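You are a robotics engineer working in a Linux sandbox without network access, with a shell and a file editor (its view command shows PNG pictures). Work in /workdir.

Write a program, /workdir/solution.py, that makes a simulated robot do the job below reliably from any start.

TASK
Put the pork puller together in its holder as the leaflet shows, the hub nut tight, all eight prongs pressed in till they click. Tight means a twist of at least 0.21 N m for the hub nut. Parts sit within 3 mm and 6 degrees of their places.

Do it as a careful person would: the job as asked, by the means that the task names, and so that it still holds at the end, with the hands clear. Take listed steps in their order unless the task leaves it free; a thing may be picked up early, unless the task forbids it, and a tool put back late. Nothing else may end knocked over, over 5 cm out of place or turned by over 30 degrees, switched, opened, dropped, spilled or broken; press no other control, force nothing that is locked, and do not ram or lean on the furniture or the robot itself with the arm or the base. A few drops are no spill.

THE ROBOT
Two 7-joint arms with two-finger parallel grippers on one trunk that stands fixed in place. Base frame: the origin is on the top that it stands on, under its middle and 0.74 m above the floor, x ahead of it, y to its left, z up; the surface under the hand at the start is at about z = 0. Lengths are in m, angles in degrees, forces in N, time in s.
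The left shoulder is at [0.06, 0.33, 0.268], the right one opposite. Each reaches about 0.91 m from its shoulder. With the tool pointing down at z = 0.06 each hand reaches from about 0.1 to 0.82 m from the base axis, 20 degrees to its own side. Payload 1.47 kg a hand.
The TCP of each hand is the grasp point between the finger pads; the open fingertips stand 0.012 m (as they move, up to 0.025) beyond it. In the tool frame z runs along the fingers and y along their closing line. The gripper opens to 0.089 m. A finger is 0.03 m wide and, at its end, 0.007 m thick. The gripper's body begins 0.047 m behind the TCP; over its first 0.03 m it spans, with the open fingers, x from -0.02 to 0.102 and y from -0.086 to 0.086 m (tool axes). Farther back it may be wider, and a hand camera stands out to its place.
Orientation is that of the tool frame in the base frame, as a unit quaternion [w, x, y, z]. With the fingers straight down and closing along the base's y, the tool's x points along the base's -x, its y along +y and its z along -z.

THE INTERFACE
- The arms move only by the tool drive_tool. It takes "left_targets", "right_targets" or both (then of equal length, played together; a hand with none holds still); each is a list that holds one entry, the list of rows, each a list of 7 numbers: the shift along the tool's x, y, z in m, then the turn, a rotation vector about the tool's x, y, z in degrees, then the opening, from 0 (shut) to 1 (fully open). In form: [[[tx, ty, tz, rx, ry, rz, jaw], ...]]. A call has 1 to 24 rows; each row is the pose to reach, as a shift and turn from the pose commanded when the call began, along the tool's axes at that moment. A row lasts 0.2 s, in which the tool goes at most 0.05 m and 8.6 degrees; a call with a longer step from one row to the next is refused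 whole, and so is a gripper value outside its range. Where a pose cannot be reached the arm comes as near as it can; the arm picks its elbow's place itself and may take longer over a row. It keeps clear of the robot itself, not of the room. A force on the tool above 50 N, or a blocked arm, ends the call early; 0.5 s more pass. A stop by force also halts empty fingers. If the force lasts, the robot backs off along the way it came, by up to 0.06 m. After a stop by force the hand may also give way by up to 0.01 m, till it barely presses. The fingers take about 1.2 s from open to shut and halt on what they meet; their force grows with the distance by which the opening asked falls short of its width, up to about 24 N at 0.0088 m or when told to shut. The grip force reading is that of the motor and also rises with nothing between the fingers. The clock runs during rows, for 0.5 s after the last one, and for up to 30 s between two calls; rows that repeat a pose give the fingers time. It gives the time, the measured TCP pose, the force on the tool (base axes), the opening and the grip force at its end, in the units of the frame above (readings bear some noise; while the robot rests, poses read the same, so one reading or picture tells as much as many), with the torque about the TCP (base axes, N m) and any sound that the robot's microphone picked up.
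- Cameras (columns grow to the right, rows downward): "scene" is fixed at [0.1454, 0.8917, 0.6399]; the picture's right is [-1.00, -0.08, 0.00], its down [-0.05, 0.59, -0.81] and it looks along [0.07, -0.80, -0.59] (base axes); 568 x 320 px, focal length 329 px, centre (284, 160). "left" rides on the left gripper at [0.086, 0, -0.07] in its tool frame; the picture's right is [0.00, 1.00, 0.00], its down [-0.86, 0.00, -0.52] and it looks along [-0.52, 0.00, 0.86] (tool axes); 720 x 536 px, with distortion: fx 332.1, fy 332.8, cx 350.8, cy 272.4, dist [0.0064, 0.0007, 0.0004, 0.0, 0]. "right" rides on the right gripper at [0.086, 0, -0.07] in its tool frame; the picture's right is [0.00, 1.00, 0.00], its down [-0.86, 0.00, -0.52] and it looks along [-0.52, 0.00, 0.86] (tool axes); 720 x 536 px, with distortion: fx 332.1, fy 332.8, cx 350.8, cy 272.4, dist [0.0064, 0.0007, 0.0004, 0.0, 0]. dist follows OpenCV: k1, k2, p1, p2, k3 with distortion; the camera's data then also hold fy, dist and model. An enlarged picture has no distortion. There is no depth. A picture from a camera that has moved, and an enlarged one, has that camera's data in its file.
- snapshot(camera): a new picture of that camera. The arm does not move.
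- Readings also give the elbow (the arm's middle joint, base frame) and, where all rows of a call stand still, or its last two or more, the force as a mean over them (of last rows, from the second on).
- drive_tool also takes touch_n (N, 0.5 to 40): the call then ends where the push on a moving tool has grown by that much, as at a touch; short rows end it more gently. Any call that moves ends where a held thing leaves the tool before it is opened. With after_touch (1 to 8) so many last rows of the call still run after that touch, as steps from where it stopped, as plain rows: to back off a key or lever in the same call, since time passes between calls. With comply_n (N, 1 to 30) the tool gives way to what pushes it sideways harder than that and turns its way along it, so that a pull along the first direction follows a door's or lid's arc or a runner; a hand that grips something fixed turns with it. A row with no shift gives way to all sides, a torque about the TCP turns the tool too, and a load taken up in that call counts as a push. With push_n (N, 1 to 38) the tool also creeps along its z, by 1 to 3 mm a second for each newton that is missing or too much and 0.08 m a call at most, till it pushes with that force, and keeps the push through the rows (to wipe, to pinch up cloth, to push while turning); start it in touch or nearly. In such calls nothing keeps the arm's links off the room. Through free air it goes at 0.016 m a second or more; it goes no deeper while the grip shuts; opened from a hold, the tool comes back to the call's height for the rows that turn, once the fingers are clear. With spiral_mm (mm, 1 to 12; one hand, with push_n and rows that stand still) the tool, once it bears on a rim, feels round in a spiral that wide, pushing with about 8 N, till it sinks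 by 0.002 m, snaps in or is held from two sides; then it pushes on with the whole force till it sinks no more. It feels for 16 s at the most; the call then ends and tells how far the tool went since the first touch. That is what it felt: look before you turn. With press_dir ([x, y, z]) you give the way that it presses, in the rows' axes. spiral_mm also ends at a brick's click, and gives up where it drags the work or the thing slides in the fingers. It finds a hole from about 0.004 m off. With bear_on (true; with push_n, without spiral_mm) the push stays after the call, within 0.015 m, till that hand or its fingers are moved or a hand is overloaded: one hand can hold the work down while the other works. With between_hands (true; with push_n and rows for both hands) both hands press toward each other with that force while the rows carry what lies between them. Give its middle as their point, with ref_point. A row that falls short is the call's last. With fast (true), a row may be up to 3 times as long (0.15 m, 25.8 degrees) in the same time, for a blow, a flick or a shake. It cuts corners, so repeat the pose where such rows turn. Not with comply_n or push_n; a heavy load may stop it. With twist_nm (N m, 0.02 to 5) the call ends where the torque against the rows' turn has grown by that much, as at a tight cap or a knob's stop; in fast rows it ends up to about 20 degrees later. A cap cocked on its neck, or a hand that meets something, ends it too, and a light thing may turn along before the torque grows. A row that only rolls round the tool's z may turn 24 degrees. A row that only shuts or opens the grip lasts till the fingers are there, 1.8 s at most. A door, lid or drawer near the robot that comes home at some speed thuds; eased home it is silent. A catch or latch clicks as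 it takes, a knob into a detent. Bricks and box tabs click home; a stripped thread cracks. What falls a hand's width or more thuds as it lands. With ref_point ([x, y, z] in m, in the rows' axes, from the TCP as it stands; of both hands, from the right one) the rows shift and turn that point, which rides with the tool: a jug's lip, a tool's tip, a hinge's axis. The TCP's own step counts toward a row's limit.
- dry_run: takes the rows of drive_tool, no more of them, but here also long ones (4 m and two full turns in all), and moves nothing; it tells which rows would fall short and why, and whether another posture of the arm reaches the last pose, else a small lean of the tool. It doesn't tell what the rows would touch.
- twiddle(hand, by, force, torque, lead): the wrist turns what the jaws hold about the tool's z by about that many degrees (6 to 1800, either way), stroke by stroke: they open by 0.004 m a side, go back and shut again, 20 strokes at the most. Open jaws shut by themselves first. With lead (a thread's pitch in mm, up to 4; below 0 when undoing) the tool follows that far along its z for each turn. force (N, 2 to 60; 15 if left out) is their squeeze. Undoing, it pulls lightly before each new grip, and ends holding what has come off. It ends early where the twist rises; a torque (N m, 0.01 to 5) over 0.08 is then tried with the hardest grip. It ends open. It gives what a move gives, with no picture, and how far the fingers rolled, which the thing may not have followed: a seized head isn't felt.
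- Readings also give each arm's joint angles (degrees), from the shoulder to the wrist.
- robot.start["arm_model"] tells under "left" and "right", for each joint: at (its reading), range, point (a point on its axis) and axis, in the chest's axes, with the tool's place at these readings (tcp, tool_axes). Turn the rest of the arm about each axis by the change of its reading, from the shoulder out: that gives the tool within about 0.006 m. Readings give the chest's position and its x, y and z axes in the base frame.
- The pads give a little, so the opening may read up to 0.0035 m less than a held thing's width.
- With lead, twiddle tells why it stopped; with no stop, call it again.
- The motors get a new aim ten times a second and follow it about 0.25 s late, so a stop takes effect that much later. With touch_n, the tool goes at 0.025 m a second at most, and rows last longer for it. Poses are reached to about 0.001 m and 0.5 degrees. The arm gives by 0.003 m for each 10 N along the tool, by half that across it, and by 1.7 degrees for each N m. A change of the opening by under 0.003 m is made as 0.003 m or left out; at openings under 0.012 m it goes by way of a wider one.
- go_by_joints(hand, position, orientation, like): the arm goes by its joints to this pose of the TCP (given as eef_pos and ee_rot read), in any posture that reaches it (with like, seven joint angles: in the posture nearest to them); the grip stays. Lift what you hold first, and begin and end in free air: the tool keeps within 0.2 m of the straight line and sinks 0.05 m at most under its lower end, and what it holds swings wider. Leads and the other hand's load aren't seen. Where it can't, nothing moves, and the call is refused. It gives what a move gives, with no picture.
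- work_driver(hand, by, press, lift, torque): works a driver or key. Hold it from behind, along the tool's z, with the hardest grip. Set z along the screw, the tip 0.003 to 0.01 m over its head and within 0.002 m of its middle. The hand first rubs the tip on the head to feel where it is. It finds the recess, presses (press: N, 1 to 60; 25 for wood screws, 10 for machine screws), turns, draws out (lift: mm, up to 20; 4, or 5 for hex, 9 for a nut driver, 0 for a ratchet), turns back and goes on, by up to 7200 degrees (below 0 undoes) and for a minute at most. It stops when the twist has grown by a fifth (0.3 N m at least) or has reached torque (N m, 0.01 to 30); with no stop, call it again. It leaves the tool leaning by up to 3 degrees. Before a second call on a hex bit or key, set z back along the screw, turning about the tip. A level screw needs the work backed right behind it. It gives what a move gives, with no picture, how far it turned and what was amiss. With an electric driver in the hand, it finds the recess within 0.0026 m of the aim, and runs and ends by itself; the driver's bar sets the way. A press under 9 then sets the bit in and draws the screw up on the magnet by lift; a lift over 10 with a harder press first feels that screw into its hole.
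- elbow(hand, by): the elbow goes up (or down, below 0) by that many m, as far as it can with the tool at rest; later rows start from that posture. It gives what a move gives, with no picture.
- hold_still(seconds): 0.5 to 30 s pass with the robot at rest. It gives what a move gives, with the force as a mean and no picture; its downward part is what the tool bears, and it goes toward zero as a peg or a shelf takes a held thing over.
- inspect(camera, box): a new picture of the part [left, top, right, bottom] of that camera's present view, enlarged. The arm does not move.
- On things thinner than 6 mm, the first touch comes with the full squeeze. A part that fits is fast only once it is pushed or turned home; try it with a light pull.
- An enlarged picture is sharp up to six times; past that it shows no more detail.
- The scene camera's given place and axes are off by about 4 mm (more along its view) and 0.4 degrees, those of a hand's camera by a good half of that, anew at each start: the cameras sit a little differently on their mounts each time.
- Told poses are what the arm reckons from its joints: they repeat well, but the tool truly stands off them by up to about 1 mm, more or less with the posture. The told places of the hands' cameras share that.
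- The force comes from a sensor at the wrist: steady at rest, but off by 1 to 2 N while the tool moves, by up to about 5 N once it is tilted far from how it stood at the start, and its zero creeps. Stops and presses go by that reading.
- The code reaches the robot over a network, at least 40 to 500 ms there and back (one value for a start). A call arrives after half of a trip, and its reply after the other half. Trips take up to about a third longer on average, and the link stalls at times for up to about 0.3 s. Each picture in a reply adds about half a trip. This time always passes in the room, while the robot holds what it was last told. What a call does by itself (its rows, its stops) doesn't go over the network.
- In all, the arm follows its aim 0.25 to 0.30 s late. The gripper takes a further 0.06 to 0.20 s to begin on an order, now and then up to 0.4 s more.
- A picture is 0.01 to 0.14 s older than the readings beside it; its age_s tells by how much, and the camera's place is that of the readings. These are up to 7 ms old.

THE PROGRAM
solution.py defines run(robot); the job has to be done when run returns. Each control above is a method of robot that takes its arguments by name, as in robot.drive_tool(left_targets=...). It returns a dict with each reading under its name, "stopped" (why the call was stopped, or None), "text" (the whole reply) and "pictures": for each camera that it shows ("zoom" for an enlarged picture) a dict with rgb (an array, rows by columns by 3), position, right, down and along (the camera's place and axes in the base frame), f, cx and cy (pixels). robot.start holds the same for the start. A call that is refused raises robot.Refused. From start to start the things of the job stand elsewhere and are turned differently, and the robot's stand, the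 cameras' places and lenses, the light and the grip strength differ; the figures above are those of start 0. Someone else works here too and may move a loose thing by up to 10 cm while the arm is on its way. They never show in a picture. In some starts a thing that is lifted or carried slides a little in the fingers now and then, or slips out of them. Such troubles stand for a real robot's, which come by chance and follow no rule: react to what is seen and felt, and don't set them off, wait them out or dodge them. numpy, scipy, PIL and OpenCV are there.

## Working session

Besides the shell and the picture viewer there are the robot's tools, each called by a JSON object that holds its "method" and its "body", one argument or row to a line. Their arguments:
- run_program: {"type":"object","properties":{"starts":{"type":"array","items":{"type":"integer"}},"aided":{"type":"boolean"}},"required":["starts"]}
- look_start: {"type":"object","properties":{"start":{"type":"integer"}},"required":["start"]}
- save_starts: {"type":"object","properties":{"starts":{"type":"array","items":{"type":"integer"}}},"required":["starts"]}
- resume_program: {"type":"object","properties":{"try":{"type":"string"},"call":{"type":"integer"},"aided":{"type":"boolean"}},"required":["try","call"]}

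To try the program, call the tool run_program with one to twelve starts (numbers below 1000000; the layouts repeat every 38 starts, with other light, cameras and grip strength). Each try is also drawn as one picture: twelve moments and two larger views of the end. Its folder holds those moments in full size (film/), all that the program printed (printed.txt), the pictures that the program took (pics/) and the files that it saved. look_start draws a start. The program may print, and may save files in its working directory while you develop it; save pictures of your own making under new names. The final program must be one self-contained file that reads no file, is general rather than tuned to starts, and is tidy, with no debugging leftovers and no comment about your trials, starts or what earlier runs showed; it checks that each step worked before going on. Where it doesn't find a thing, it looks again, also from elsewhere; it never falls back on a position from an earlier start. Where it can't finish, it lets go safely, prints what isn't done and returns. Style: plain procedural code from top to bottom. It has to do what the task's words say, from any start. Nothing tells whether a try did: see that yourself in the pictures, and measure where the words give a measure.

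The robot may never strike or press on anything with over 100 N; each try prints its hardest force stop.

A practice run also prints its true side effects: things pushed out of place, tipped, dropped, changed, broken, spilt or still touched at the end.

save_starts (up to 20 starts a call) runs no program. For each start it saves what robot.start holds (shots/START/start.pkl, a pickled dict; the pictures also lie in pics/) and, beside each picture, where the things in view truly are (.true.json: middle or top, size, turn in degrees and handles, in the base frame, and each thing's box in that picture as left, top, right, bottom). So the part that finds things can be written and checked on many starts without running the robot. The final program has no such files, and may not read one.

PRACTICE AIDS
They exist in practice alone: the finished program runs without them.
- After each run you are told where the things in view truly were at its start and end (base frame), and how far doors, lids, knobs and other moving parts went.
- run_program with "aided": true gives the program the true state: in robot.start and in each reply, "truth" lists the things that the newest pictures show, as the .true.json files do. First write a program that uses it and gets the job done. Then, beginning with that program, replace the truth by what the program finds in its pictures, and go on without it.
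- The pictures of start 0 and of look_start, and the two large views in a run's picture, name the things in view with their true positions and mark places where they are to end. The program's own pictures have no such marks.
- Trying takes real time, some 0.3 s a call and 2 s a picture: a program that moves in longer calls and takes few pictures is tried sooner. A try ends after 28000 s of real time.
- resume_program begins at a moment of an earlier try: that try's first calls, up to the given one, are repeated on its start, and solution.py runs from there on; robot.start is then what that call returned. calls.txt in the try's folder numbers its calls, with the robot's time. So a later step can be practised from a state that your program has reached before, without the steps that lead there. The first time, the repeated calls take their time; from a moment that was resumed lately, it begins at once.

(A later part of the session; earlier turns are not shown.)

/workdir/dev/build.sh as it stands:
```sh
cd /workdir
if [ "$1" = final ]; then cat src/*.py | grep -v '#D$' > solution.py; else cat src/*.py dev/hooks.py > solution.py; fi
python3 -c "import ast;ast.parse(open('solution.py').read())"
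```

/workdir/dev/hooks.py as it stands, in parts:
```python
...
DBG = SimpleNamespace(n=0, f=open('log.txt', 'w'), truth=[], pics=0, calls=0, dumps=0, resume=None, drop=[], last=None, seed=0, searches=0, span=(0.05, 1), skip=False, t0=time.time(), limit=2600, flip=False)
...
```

{"method": "run_program", "body": {
  "starts": [306,310,312,313,315,317,318,319,322,323,324,327]
}}

```text
start 306: the program ran to its end; ended at 803 s after 443 calls; force stops 0; side effects: none; picture: runs/045_start306/film.png
truly, at the start (base frame, m): drive shaft middle [0.217, -0.396, 0.092], turned -78.0 degrees; splash guard middle [0.167, -0.068, 0.011], turned 120.0 degrees; spacer sleeve middle [0.348, 0.066, 0.018], turned -152.0 degrees; prong disc middle [0.156, 0.149, 0.012], turned -89.0 degrees; hub nut middle [0.409, -0.111, 0.009], turned 111.0 degrees; long prong middle [0.259, -0.454, 0.054], turned -78.0 degrees; long prong middle [0.269, -0.501, 0.054], turned -78.0 degrees; long prong middle [0.279, -0.548, 0.054], turned -78.0 degrees; long prong middle [0.289, -0.595, 0.054], turned -78.0 degrees; short prong middle [0.201, -0.466, 0.043], turned -78.0 degrees; short prong middle [0.21, -0.513, 0.043], turned -78.0 degrees; short prong middle [0.22, -0.56, 0.043], turned -78.0 degrees; short prong middle [0.23, -0.607, 0.043], turned -78.0 degrees; drying rack middle [0.238, -0.496, 0.022], turned -78.0 degrees; leaflet middle [0.542, -0.382, 0.133], turned -110.0 degrees
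truly, at the end (base frame, m): drive shaft middle [0.27, -0.25, 0.094], turned 0.0 degrees; splash guard middle [0.27, -0.25, 0.085], turned 73.0 degrees; spacer sleeve middle [0.27, -0.25, 0.114], turned -153.0 degrees; prong disc middle [0.27, -0.25, 0.144], turned 0.0 degrees; hub nut middle [0.27, -0.25, 0.165], turned 94.0 degrees; long prong middle [0.326, -0.25, 0.177], turned -46.0 degrees; long prong middle [0.27, -0.194, 0.177], turned -46.0 degrees; long prong middle [0.214, -0.25, 0.177], turned 45.0 degrees; long prong middle [0.27, -0.306, 0.177], turned 75.0 degrees; short prong middle [0.298, -0.223, 0.166], turned -32.0 degrees; short prong middle [0.242, -0.223, 0.166], turned -136.0 degrees; short prong middle [0.242, -0.278, 0.166], turned -45.0 degrees; short prong middle [0.298, -0.278, 0.166], turned -136.0 degrees; peg board middle [0.325, 0.775, 0.015], turned -90.0 degrees; drying rack middle [0.236, -0.497, 0.022], turned -78.0 degrees; leaflet middle [0.542, -0.382, 0.133], turned -110.0 degrees
The pork puller is together: nut tight, eight prongs clicked in.

start 310: the program ran to its end; ended at 910 s after 458 calls; force stops 0; side effects: none; picture: runs/045_start310/film.png
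truly, at the start (base frame, m): drive shaft middle [0.398, -0.17, 0.092], turned -105.0 degrees; splash guard middle [0.173, 0.14, 0.011], turned -92.0 degrees; spacer sleeve middle [0.428, -0.044, 0.018], turned 128.0 degrees; prong disc middle [0.316, 0.335, 0.012], turned -69.0 degrees; hub nut middle [0.43, 0.151, 0.009], turned -149.0 degrees; long prong middle [0.411, -0.24, 0.054], turned -105.0 degrees; long prong middle [0.399, -0.287, 0.054], turned -105.0 degrees; long prong middle [0.386, -0.333, 0.054], turned -105.0 degrees; long prong middle [0.374, -0.379, 0.054], turned -105.0 degrees; short prong middle [0.353, -0.225, 0.043], turned -105.0 degrees; short prong middle [0.341, -0.271, 0.043], turned -105.0 degrees; short prong middle [0.328, -0.318, 0.043], turned -105.0 degrees; short prong middle [0.316, -0.364, 0.043], turned -105.0 degrees; leaflet middle [0.612, -0.005, 0.133], turned -97.0 degrees; drying rack middle [0.372, -0.269, 0.022], turned -105.0 degrees
truly, at the end (base frame, m): drive shaft middle [0.27, -0.05, 0.094], turned 0.0 degrees; splash guard middle [0.271, -0.05, 0.085], turned -95.0 degrees; spacer sleeve middle [0.27, -0.05, 0.114], turned 126.0 degrees; prong disc middle [0.27, -0.05, 0.144], turned 179.0 degrees; hub nut middle [0.27, -0.05, 0.165], turned 132.0 degrees; long prong middle [0.326, -0.051, 0.177], turned 164.0 degrees; long prong middle [0.272, 0.006, 0.177], turned -91.0 degrees; long prong middle [0.214, -0.049, 0.177], turned -125.0 degrees; long prong middle [0.269, -0.106, 0.177], turned 36.0 degrees; short prong middle [0.299, -0.023, 0.166], turned -4.0 degrees; short prong middle [0.243, -0.022, 0.166], turned 44.0 degrees; short prong middle [0.242, -0.077, 0.166], turned -47.0 degrees; short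 prong middle [0.297, -0.078, 0.166], turned -136.0 degrees
The pork puller is together: nut tight, eight prongs clicked in.

start 312: the program ran to its end; ended at 836 s after 442 calls; force stops 0; side effects: none; picture: runs/045_start312/film.png
truly, at the start (base frame, m): drive shaft middle [0.23, -0.353, 0.092], turned -81.0 degrees; splash guard middle [0.323, 0.014, 0.011], turned 68.0 degrees; spacer sleeve middle [0.308, 0.165, 0.018], turned 89.0 degrees; prong disc middle [0.264, 0.333, 0.012], turned -64.0 degrees; hub nut middle [0.42, 0.167, 0.009], turned -45.0 degrees; long prong middle [0.27, -0.413, 0.054], turned -81.0 degrees; long prong middle [0.277, -0.46, 0.054], turned -81.0 degrees; long prong middle [0.285, -0.508, 0.054], turned -81.0 degrees; long prong middle [0.292, -0.555, 0.054], turned -81.0 degrees; short prong middle [0.211, -0.422, 0.043], turned -81.0 degrees; short prong middle [0.218, -0.47, 0.043], turned -81.0 degrees; short prong middle [0.226, -0.517, 0.043], turned -81.0 degrees; short prong middle [0.233, -0.564, 0.043], turned -81.0 degrees; leaflet middle [0.611, -0.053, 0.133], turned -86.0 degrees; drying rack middle [0.246, -0.455, 0.022], turned -81.0 degrees
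truly, at the end (base frame, m): drive shaft middle [0.27, -0.15, 0.094], turned 0.0 degrees; splash guard middle [0.27, -0.15, 0.085], turned 67.0 degrees; spacer sleeve middle [0.27, -0.15, 0.114], turned 88.0 degrees; prong disc middle [0.27, -0.15, 0.144], turned -90.0 degrees; hub nut middle [0.27, -0.15, 0.165], turned -66.0 degrees; long prong middle [0.326, -0.15, 0.177], turned -46.0 degrees; long prong middle [0.27, -0.094, 0.177], turned -46.0 degrees; long prong middle [0.214, -0.149, 0.177], turned 45.0 degrees; long prong middle [0.27, -0.206, 0.177], turned 75.0 degrees; short prong middle [0.298, -0.122, 0.166], turned -31.0 degrees; short prong middle [0.242, -0.122, 0.166], turned 44.0 degrees; short prong middle [0.242, -0.177, 0.166], turned -46.0 degrees; short prong middle [0.297, -0.177, 0.166], turned -135.0 degrees; drying rack middle [0.245, -0.454, 0.022], turned -81.0 degrees; peg board middle [0.325, 0.875, 0.015], turned -90.0 degrees
The pork puller is together: nut tight, eight prongs clicked in.

start 313: the program ran to its end; ended at 865 s after 439 calls; force stops 0; side effects: none; picture: runs/045_start313/film.png
truly, at the start (base frame, m): drive shaft middle [0.348, -0.198, 0.092], turned -97.0 degrees; splash guard middle [0.227, 0.124, 0.011], turned -102.0 degrees; spacer sleeve middle [0.54, 0.276, 0.018], turned 37.0 degrees; prong disc middle [0.233, 0.333, 0.012], turned -67.0 degrees; hub nut middle [0.396, 0.192, 0.009], turned -29.0 degrees; long prong middle [0.37, -0.266, 0.054], turned -97.0 degrees; long prong middle [0.364, -0.314, 0.054], turned -97.0 degrees; long prong middle [0.358, -0.361, 0.054], turned -97.0 degrees; long prong middle [0.352, -0.409, 0.054], turned -97.0 degrees; short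 prong middle [0.31, -0.258, 0.043], turned -97.0 degrees; short prong middle [0.304, -0.306, 0.043], turned -97.0 degrees; short prong middle [0.298, -0.354, 0.043], turned -97.0 degrees; short prong middle [0.293, -0.401, 0.043], turned -97.0 degrees; drying rack middle [0.335, -0.299, 0.022], turned -97.0 degrees; leaflet middle [0.562, 0.009, 0.133], turned -91.0 degrees
truly, at the end (base frame, m): drive shaft middle [0.22, -0.05, 0.094], turned 0.0 degrees; splash guard middle [0.219, -0.05, 0.085], turned -97.0 degrees; spacer sleeve middle [0.22, -0.05, 0.114], turned -144.0 degrees; prong disc middle [0.219, -0.05, 0.144], turned -90.0 degrees; hub nut middle [0.22, -0.05, 0.165], turned -46.0 degrees; long prong middle [0.275, -0.051, 0.177], turned -125.0 degrees; long prong middle [0.219, 0.006, 0.177], turned -91.0 degrees; long prong middle [0.163, -0.05, 0.177], turned -121.0 degrees; long prong middle [0.219, -0.106, 0.177], turned 12.0 degrees; short prong middle [0.247, -0.023, 0.166], turned -3.0 degrees; short prong middle [0.192, -0.023, 0.166], turned 46.0 degrees; short prong middle [0.192, -0.078, 0.166], turned -38.0 degrees; short prong middle [0.247, -0.078, 0.166], turned -136.0 degrees
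The pork puller is together: nut tight, eight prongs clicked in.

start 315: the program ran to its end; ended at 777 s after 442 calls; force stops 0; side effects: none; picture: runs/045_start315/film.png
truly, at the start (base frame, m): drive shaft middle [0.225, -0.317, 0.092], turned -72.0 degrees; splash guard middle [0.282, 0.09, 0.011], turned 93.0 degrees; spacer sleeve middle [0.384, 0.221, 0.018], turned 22.0 degrees; prong disc middle [0.286, 0.357, 0.012], turned 114.0 degrees; hub nut middle [0.275, 0.234, 0.009], turned -16.0 degrees; long prong middle [0.274, -0.37, 0.054], turned -72.0 degrees; long prong middle [0.29, -0.415, 0.054], turned -72.0 degrees; long prong middle [0.305, -0.461, 0.054], turned -72.0 degrees; long prong middle [0.32, -0.506, 0.054], turned -72.0 degrees; short prong middle [0.218, -0.389, 0.043], turned -72.0 degrees; short prong middle [0.233, -0.434, 0.043], turned -72.0 degrees; short prong middle [0.248, -0.48, 0.043], turned -72.0 degrees; short prong middle [0.263, -0.525, 0.043], turned -72.0 degrees; leaflet middle [0.568, -0.113, 0.133], turned -78.0 degrees
truly, at the end (base frame, m): drive shaft middle [0.22, -0.1, 0.094], turned 0.0 degrees; splash guard middle [0.22, -0.1, 0.085], turned 93.0 degrees; spacer sleeve middle [0.22, -0.1, 0.114], turned 23.0 degrees; prong disc middle [0.22, -0.1, 0.144], turned 91.0 degrees; hub nut middle [0.22, -0.1, 0.165], turned -40.0 degrees; long prong middle [0.276, -0.099, 0.177], turned -44.0 degrees; long prong middle [0.219, -0.044, 0.177], turned 76.0 degrees; long prong middle [0.164, -0.1, 0.177], turned 46.0 degrees; long prong middle [0.22, -0.156, 0.177], turned 105.0 degrees; short prong middle [0.247, -0.072, 0.166], turned -31.0 degrees; short prong middle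 [0.192, -0.072, 0.166], turned 45.0 degrees; short prong middle [0.192, -0.128, 0.166], turned -45.0 degrees; short prong middle [0.248, -0.127, 0.166], turned -135.0 degrees; drying rack middle [0.257, -0.414, 0.022], turned -72.0 degrees
The pork puller is together: nut tight, eight prongs clicked in.

start 317: the program ran to its end; ended at 832 s after 426 calls; force stops 0; side effects: none; picture: runs/045_start317/film.png
truly, at the start (base frame, m): drive shaft middle [0.279, -0.282, 0.092], turned -75.0 degrees; splash guard middle [0.18, 0.079, 0.011], turned -75.0 degrees; spacer sleeve middle [0.466, 0.155, 0.018], turned -152.0 degrees; prong disc middle [0.237, 0.299, 0.012], turned 146.0 degrees; hub nut middle [0.365, 0.115, 0.009], turned 32.0 degrees; long prong middle [0.325, -0.337, 0.054], turned -75.0 degrees; long prong middle [0.338, -0.383, 0.054], turned -75.0 degrees; long prong middle [0.351, -0.429, 0.054], turned -75.0 degrees; long prong middle [0.363, -0.476, 0.054], turned -75.0 degrees; short prong middle [0.267, -0.353, 0.043], turned -75.0 degrees; short prong middle [0.28, -0.399, 0.043], turned -75.0 degrees; short prong middle [0.293, -0.445, 0.043], turned -75.0 degrees; short prong middle [0.305, -0.491, 0.043], turned -75.0 degrees; leaflet middle [0.552, -0.117, 0.133], turned -98.0 degrees; drying rack middle [0.306, -0.381, 0.022], turned -75.0 degrees
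truly, at the end (base frame, m): drive shaft middle [0.22, -0.1, 0.094], turned 0.0 degrees; splash guard middle [0.22, -0.1, 0.085], turned -75.0 degrees; spacer sleeve middle [0.221, -0.1, 0.114], turned -151.0 degrees; prong disc middle [0.22, -0.1, 0.144], turned 90.0 degrees; hub nut middle [0.22, -0.1, 0.165], turned 17.0 degrees; long prong middle [0.276, -0.1, 0.177], turned -29.0 degrees; long prong middle [0.22, -0.044, 0.177], turned 76.0 degrees; long prong middle [0.164, -0.1, 0.177], turned 45.0 degrees; long prong middle [0.22, -0.156, 0.177], turned 105.0 degrees; short prong middle [0.248, -0.073, 0.166], turned -48.0 degrees; short prong middle [0.192, -0.072, 0.166], turned 45.0 degrees; short prong middle [0.192, -0.128, 0.166], turned -45.0 degrees; short prong middle [0.248, -0.128, 0.166], turned -135.0 degrees; drying rack middle [0.304, -0.381, 0.022], turned -74.0 degrees
The pork puller is together: nut tight, eight prongs clicked in.

start 318: the program ran to its end; ended at 808 s after 459 calls; force stops 0; side effects: none; picture: runs/045_start318/film.png
truly, at the start (base frame, m): splash guard middle [0.274, 0.422, 0.011], turned 87.0 degrees; spacer sleeve middle [0.553, 0.528, 0.018], turned -9.0 degrees; prong disc middle [0.166, 0.623, 0.012], turned -8.0 degrees; hub nut middle [0.474, 0.435, 0.009], turned 107.0 degrees; long prong middle [0.33, -0.094, 0.054], turned -63.0 degrees; leaflet middle [0.491, 0.138, 0.133], turned -88.0 degrees; drying rack middle [0.255, -0.012, 0.022], turned -63.0 degrees
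truly, at the end (base frame, m): drive shaft middle [0.27, 0.25, 0.094], turned 1.0 degrees; splash guard middle [0.27, 0.25, 0.085], turned 87.0 degrees; spacer sleeve middle [0.27, 0.25, 0.114], turned -8.0 degrees; prong disc middle [0.27, 0.25, 0.144], turned -89.0 degrees; hub nut middle [0.27, 0.25, 0.165], turned -45.0 degrees; long prong middle [0.326, 0.251, 0.177], turned 46.0 degrees; long prong middle [0.269, 0.306, 0.177], turned -54.0 degrees; long prong middle [0.214, 0.249, 0.177], turned 34.0 degrees; long prong middle [0.271, 0.194, 0.177], turned -74.0 degrees; short prong middle [0.297, 0.278, 0.166], turned 15.0 degrees; short prong middle [0.242, 0.277, 0.166], turned -136.0 degrees; short prong middle [0.243, 0.222, 0.166], turned -58.0 degrees; short prong middle [0.298, 0.223, 0.166], turned 15.0 degrees
Setback: the nut slipped out of the fingers
The pork puller is together: nut tight, eight prongs clicked in.

start 319: the program ran to its end; ended at 1426 s after 542 calls; force stops 0; side effects: none; picture: runs/045_start319/film.png
truly, at the start (base frame, m): drive shaft middle [0.208, 0.037, 0.092], turned -76.0 degrees; splash guard middle [0.256, 0.392, 0.011], turned -98.0 degrees; spacer sleeve middle [0.385, 0.301, 0.018], turned -106.0 degrees; prong disc middle [0.036, 0.529, 0.012], turned 175.0 degrees; hub nut middle [0.262, 0.514, 0.009], turned -103.0 degrees; long prong middle [0.252, -0.019, 0.054], turned -76.0 degrees; long prong middle [0.264, -0.065, 0.054], turned -76.0 degrees; long prong middle [0.275, -0.112, 0.054], turned -76.0 degrees; short prong middle [0.194, -0.033, 0.043], turned -76.0 degrees; short prong middle [0.205, -0.08, 0.043], turned -76.0 degrees; short prong middle [0.217,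 -0.126, 0.043], turned -76.0 degrees; short prong middle [0.228, -0.173, 0.043], turned -76.0 degrees; leaflet middle [0.527, 0.276, 0.133], turned -89.0 degrees; drying rack middle [0.232, -0.062, 0.022], turned -76.0 degrees
truly, at the end (base frame, m): drive shaft middle [0.22, 0.2, 0.094], turned 0.0 degrees; splash guard middle [0.22, 0.201, 0.085], turned -100.0 degrees; spacer sleeve middle [0.22, 0.2, 0.114], turned 116.0 degrees; prong disc middle [0.221, 0.2, 0.144], turned 90.0 degrees; hub nut middle [0.22, 0.2, 0.165], turned 103.0 degrees; long prong middle [0.277, 0.2, 0.177], turned 58.0 degrees; long prong middle [0.221, 0.256, 0.177], turned -45.0 degrees; long prong middle [0.165, 0.2, 0.177], turned -135.0 degrees; long prong middle [0.22, 0.144, 0.177], turned 15.0 degrees; short prong middle [0.248, 0.227, 0.166], turned 13.0 degrees; short prong middle [0.193, 0.227, 0.166], turned -135.0 degrees; short prong middle [0.193, 0.172, 0.166], turned 134.0 degrees; short prong middle [0.248, 0.172, 0.166], turned -136.0 degrees
Setback: the shaft slipped out of the fingers
Setback: the shaft needs another grip
Setback: the shaft is not where it was
Setback: the nut slipped out of the fingers
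The pork puller is together: nut tight, eight prongs clicked in.

start 322: the program ran to its end; ended at 820 s after 434 calls; force stops 0; side effects: none; picture: runs/045_start322/film.png
truly, at the start (base frame, m): drive shaft middle [0.313, 0.084, 0.092], turned -101.0 degrees; splash guard middle [0.265, 0.44, 0.011], turned -94.0 degrees; spacer sleeve middle [0.471, 0.657, 0.018], turned -63.0 degrees; prong disc middle [0.108, 0.648, 0.012], turned 149.0 degrees; hub nut middle [0.316, 0.624, 0.009], turned -71.0 degrees; long prong middle [0.33, 0.014, 0.054], turned -101.0 degrees; long prong middle [0.321, -0.033, 0.054], turned -101.0 degrees; long prong middle [0.313, -0.08, 0.054], turned -101.0 degrees; long prong middle [0.304, -0.127, 0.054], turned -101.0 degrees; short prong middle [0.271, 0.026, 0.043], turned -101.0 degrees; short prong middle [0.263, -0.021, 0.043], turned -101.0 degrees; short prong middle [0.254, -0.069, 0.043], turned -101.0 degrees; short prong middle [0.245, -0.116, 0.043], turned -101.0 degrees; drying rack middle [0.294, -0.017, 0.022], turned -101.0 degrees; leaflet middle [0.559, 0.335, 0.133], turned -86.0 degrees
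truly, at the end (base frame, m): drive shaft middle [0.27, 0.25, 0.094], turned 0.0 degrees; splash guard middle [0.27, 0.25, 0.085], turned -64.0 degrees; spacer sleeve middle [0.27, 0.25, 0.114], turned -63.0 degrees; prong disc middle [0.27, 0.25, 0.144], turned 0.0 degrees; hub nut middle [0.27, 0.25, 0.165], turned -89.0 degrees; long prong middle [0.326, 0.25, 0.177], turned -45.0 degrees; long prong middle [0.27, 0.306, 0.177], turned -45.0 degrees; long prong middle [0.214, 0.25, 0.177], turned 46.0 degrees; long prong middle [0.27, 0.194, 0.177], turned -75.0 degrees; short prong middle [0.298, 0.278, 0.166], turned 12.0 degrees; short prong middle [0.242, 0.278, 0.166], turned -135.0 degrees; short prong middle [0.243, 0.223, 0.166], turned -45.0 degrees; short prong middle [0.298, 0.223, 0.166], turned -135.0 degrees
The pork puller is together: nut tight, eight prongs clicked in.

start 323: the program ran to its end; ended at 801 s after 435 calls; force stops 0; side effects: none; picture: runs/045_start323/film.png
truly, at the start (base frame, m): drive shaft middle [0.301, 0.002, 0.092], turned -116.0 degrees; splash guard middle [0.261, 0.399, 0.011], turned -93.0 degrees; spacer sleeve middle [0.513, 0.543, 0.018], turned -68.0 degrees; prong disc middle [0.027, 0.55, 0.012], turned -132.0 degrees; hub nut middle [0.391, 0.215, 0.009], turned -14.0 degrees; long prong middle [0.3, -0.07, 0.054], turned -116.0 degrees; long prong middle [0.279, -0.113, 0.054], turned -116.0 degrees; long prong middle [0.258, -0.156, 0.054], turned -116.0 degrees; long prong middle [0.238, -0.2, 0.054], turned -116.0 degrees; short prong middle [0.246, -0.044, 0.043], turned -116.0 degrees; leaflet middle [0.555, 0.164, 0.133], turned -97.0 degrees; drying rack middle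 [0.257, -0.091, 0.022], turned -116.0 degrees
truly, at the end (base frame, m): drive shaft middle [0.22, 0.2, 0.094], turned -91.0 degrees; splash guard middle [0.22, 0.2, 0.085], turned -93.0 degrees; spacer sleeve middle [0.221, 0.2, 0.114], turned -172.0 degrees; prong disc middle [0.221, 0.2, 0.144], turned -180.0 degrees; hub nut middle [0.22, 0.2, 0.165], turned -48.0 degrees; long prong middle [0.277, 0.201, 0.177], turned -45.0 degrees; long prong middle [0.22, 0.256, 0.177], turned -45.0 degrees; long prong middle [0.165, 0.2, 0.177], turned 2.0 degrees; long prong middle [0.221, 0.144, 0.177], turned 135.0 degrees; short prong middle [0.248, 0.228, 0.166], turned 13.0 degrees; short prong middle [0.193, 0.228, 0.166], turned -135.0 degrees; short prong middle [0.193, 0.173, 0.166], turned 135.0 degrees; short prong middle [0.248, 0.173, 0.166], turned 75.0 degrees
The pork puller is together: nut tight, eight prongs clicked in.

start 324: the program ran to its end; ended at 907 s after 439 calls; force stops 0; side effects: none; picture: runs/045_start324/film.png
truly, at the start (base frame, m): drive shaft middle [0.347, -0.253, 0.092], turned -82.0 degrees; prong disc middle [0.387, 0.335, 0.012], turned -2.0 degrees; hub nut middle [0.364, 0.015, 0.009], turned -3.0 degrees; long prong middle [0.385, -0.313, 0.054], turned -82.0 degrees; long prong middle [0.392, -0.361, 0.054], turned -82.0 degrees; long prong middle [0.398, -0.409, 0.054], turned -82.0 degrees; long prong middle [0.404, -0.456, 0.054], turned -82.0 degrees; short prong middle [0.326, -0.321, 0.043], turned -82.0 degrees; short prong middle [0.332, -0.369, 0.043], turned -82.0 degrees; short prong middle [0.339, -0.416, 0.043], turned -82.0 degrees; short prong middle [0.345, -0.464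, 0.043], turned -82.0 degrees; leaflet middle [0.529, 0.023, 0.133], turned -90.0 degrees; drying rack middle [0.361, -0.354, 0.022], turned -82.0 degrees
truly, at the end (base frame, m): drive shaft middle [0.27, -0.1, 0.094], turned 1.0 degrees; splash guard middle [0.27, -0.1, 0.085], turned -6.0 degrees; spacer sleeve middle [0.27, -0.101, 0.114], turned 27.0 degrees; prong disc middle [0.27, -0.1, 0.144], turned -89.0 degrees; hub nut middle [0.27, -0.1, 0.165], turned -18.0 degrees; long prong middle [0.326, -0.099, 0.177], turned -58.0 degrees; long prong middle [0.269, -0.044, 0.177], turned 62.0 degrees; long prong middle [0.214, -0.101, 0.177], turned 32.0 degrees; long prong middle [0.271, -0.156, 0.177], turned 91.0 degrees; short prong middle [0.297, -0.072, 0.166], turned 14.0 degrees; short prong middle [0.242, -0.073, 0.166], turned -134.0 degrees; short prong middle [0.243, -0.128, 0.166], turned -44.0 degrees; short prong middle [0.298, -0.127, 0.166], turned -134.0 degrees
The pork puller is together: nut tight, eight prongs clicked in.

start 327: the program ran to its end; ended at 919 s after 440 calls; force stops 0; side effects: none; picture: runs/045_start327/film.png
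truly, at the start (base frame, m): drive shaft middle [0.339, -0.249, 0.092], turned -75.0 degrees; splash guard middle [0.23, 0.14, 0.011], turned 25.0 degrees; spacer sleeve middle [0.406, -0.009, 0.018], turned 76.0 degrees; hub nut middle [0.419, 0.311, 0.009], turned 162.0 degrees; long prong middle [0.385, -0.303, 0.054], turned -75.0 degrees; long prong middle [0.398, -0.35, 0.054], turned -75.0 degrees; long prong middle [0.41, -0.396, 0.054], turned -75.0 degrees; long prong middle [0.423, -0.442, 0.054], turned -75.0 degrees; short prong middle [0.327, -0.319, 0.043], turned -75.0 degrees; short prong middle [0.34, -0.366, 0.043], turned -75.0 degrees; short prong middle [0.352, -0.412, 0.043], turned -75.0 degrees; short prong middle [0.365, -0.458, 0.043], turned -75.0 degrees; drying rack middle [0.366, -0.347, 0.022], turned -75.0 degrees; leaflet middle [0.597, 0.002, 0.133], turned -91.0 degrees
truly, at the end (base frame, m): drive shaft middle [0.27, -0.05, 0.094], turned 0.0 degrees; splash guard middle [0.27, -0.05, 0.085], turned 25.0 degrees; spacer sleeve middle [0.269, -0.05, 0.114], turned 75.0 degrees; prong disc middle [0.269, -0.05, 0.144], turned -179.0 degrees; hub nut middle [0.27, -0.05, 0.165], turned 85.0 degrees; long prong middle [0.325, -0.049, 0.177], turned 30.0 degrees; long prong middle [0.269, 0.006, 0.177], turned 91.0 degrees; long prong middle [0.213, -0.05, 0.177], turned 46.0 degrees; long prong middle [0.27, -0.106, 0.177], turned 60.0 degrees; short prong middle [0.297, -0.022, 0.166], turned 13.0 degrees; short prong middle [0.241, -0.023, 0.166], turned 45.0 degrees; short prong middle [0.242, -0.078, 0.166], turned -45.0 degrees; short prong middle [0.297, -0.077, 0.166], turned -135.0 degrees
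The pork puller is together: nut tight, eight prongs clicked in.
```

View /workdir/runs/045_start319/film.png

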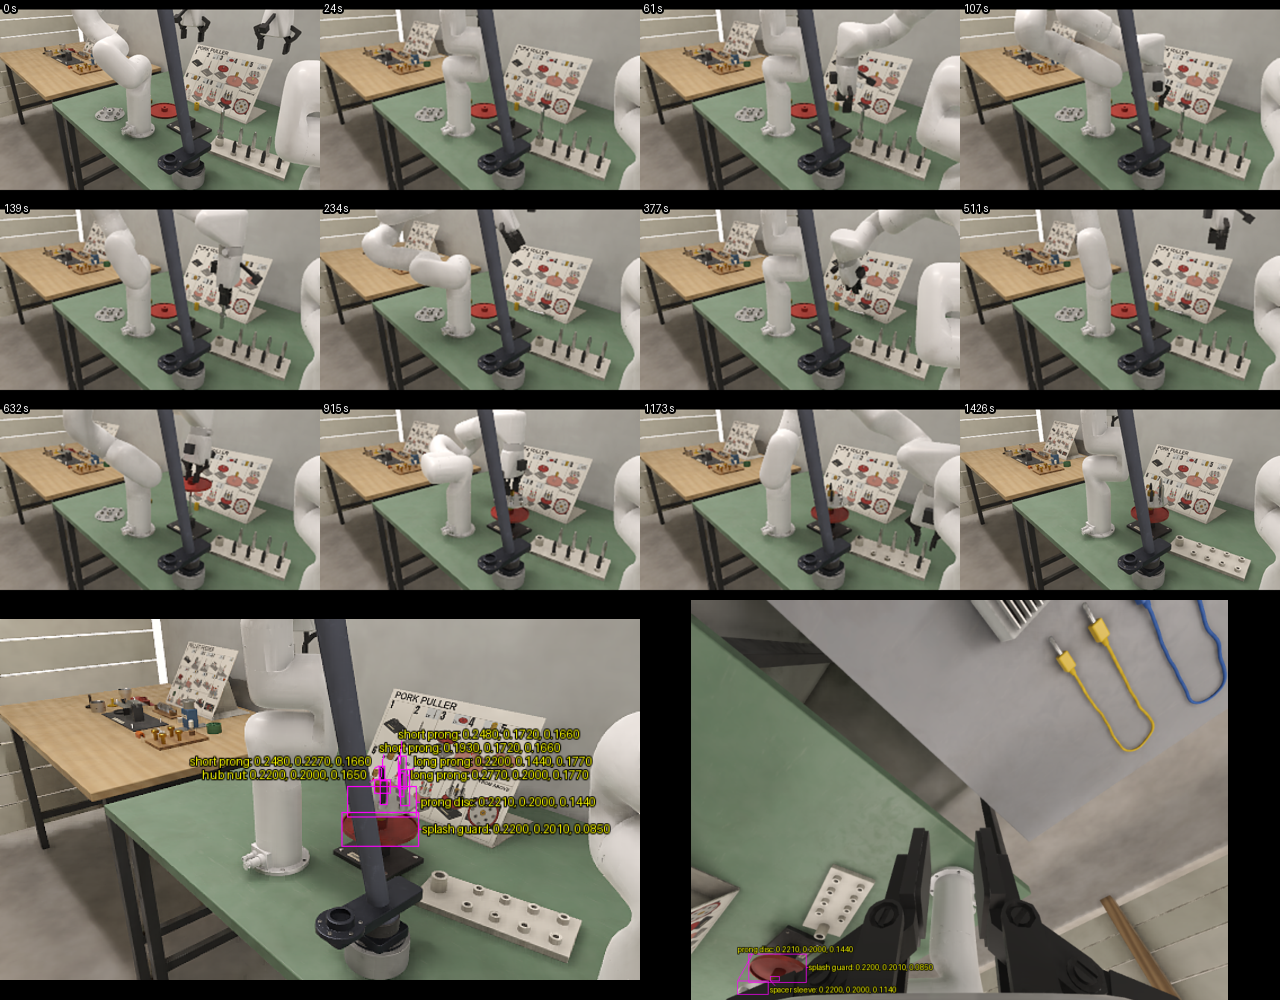

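```bash
cd /workdir; cp solution.py /tmp/solution_045.py; cp -r src /tmp/src_045; ls runs/045_start319 runs/045_start319/film; cat runs/045_start319/printed.txt; grep -c snap runs/045_*/calls.txt; head -5 runs/045_start319/calls.txt
```

```text
runs/045_start319:
calls.txt
film
film.png
pics
printed.txt
solution.py

runs/045_start319/film:
00_0s.png
01_24s.png
02_61s.png
03_107s.png
04_139s.png
05_234s.png
06_377s.png
07_511s.png
08_632s.png
09_915s.png
10_1173s.png
11_1426s.png
Setback: the shaft slipped out of the fingers
Setback: the shaft needs another grip
Setback: the shaft is not where it was
Setback: the nut slipped out of the fingers
The pork puller is together: nut tight, eight prongs clicked in.
runs/045_start306/calls.txt:6
runs/045_start310/calls.txt:6
runs/045_start312/calls.txt:6
runs/045_start313/calls.txt:6
runs/045_start315/calls.txt:6
runs/045_start317/calls.txt:6
runs/045_start318/calls.txt:6
runs/045_start319/calls.txt:6
runs/045_start322/calls.txt:6
runs/045_start323/calls.txt:6
runs/045_start324/calls.txt:6
runs/045_start327/calls.txt:6
1 1.0 s drive_tool
2 2.3 s drive_tool
3 6.4 s go_by_joints
4 10.3 s go_by_joints
5 12.4 s drive_tool
```

```bash
cd /workdir; sh dev/build.sh; cat >> solution.py <<'E'
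DBG.drop=['shaft']; DBG.last='shaft'; DBG.seed=46; DBG.limit=1500
E
tail -2 solution.py
```

```text
    finally: log(f'end real {time.time()-t:.0f}s cpu {time.process_time():.0f}s')
DBG.drop=['shaft']; DBG.last='shaft'; DBG.seed=46; DBG.limit=1500
```

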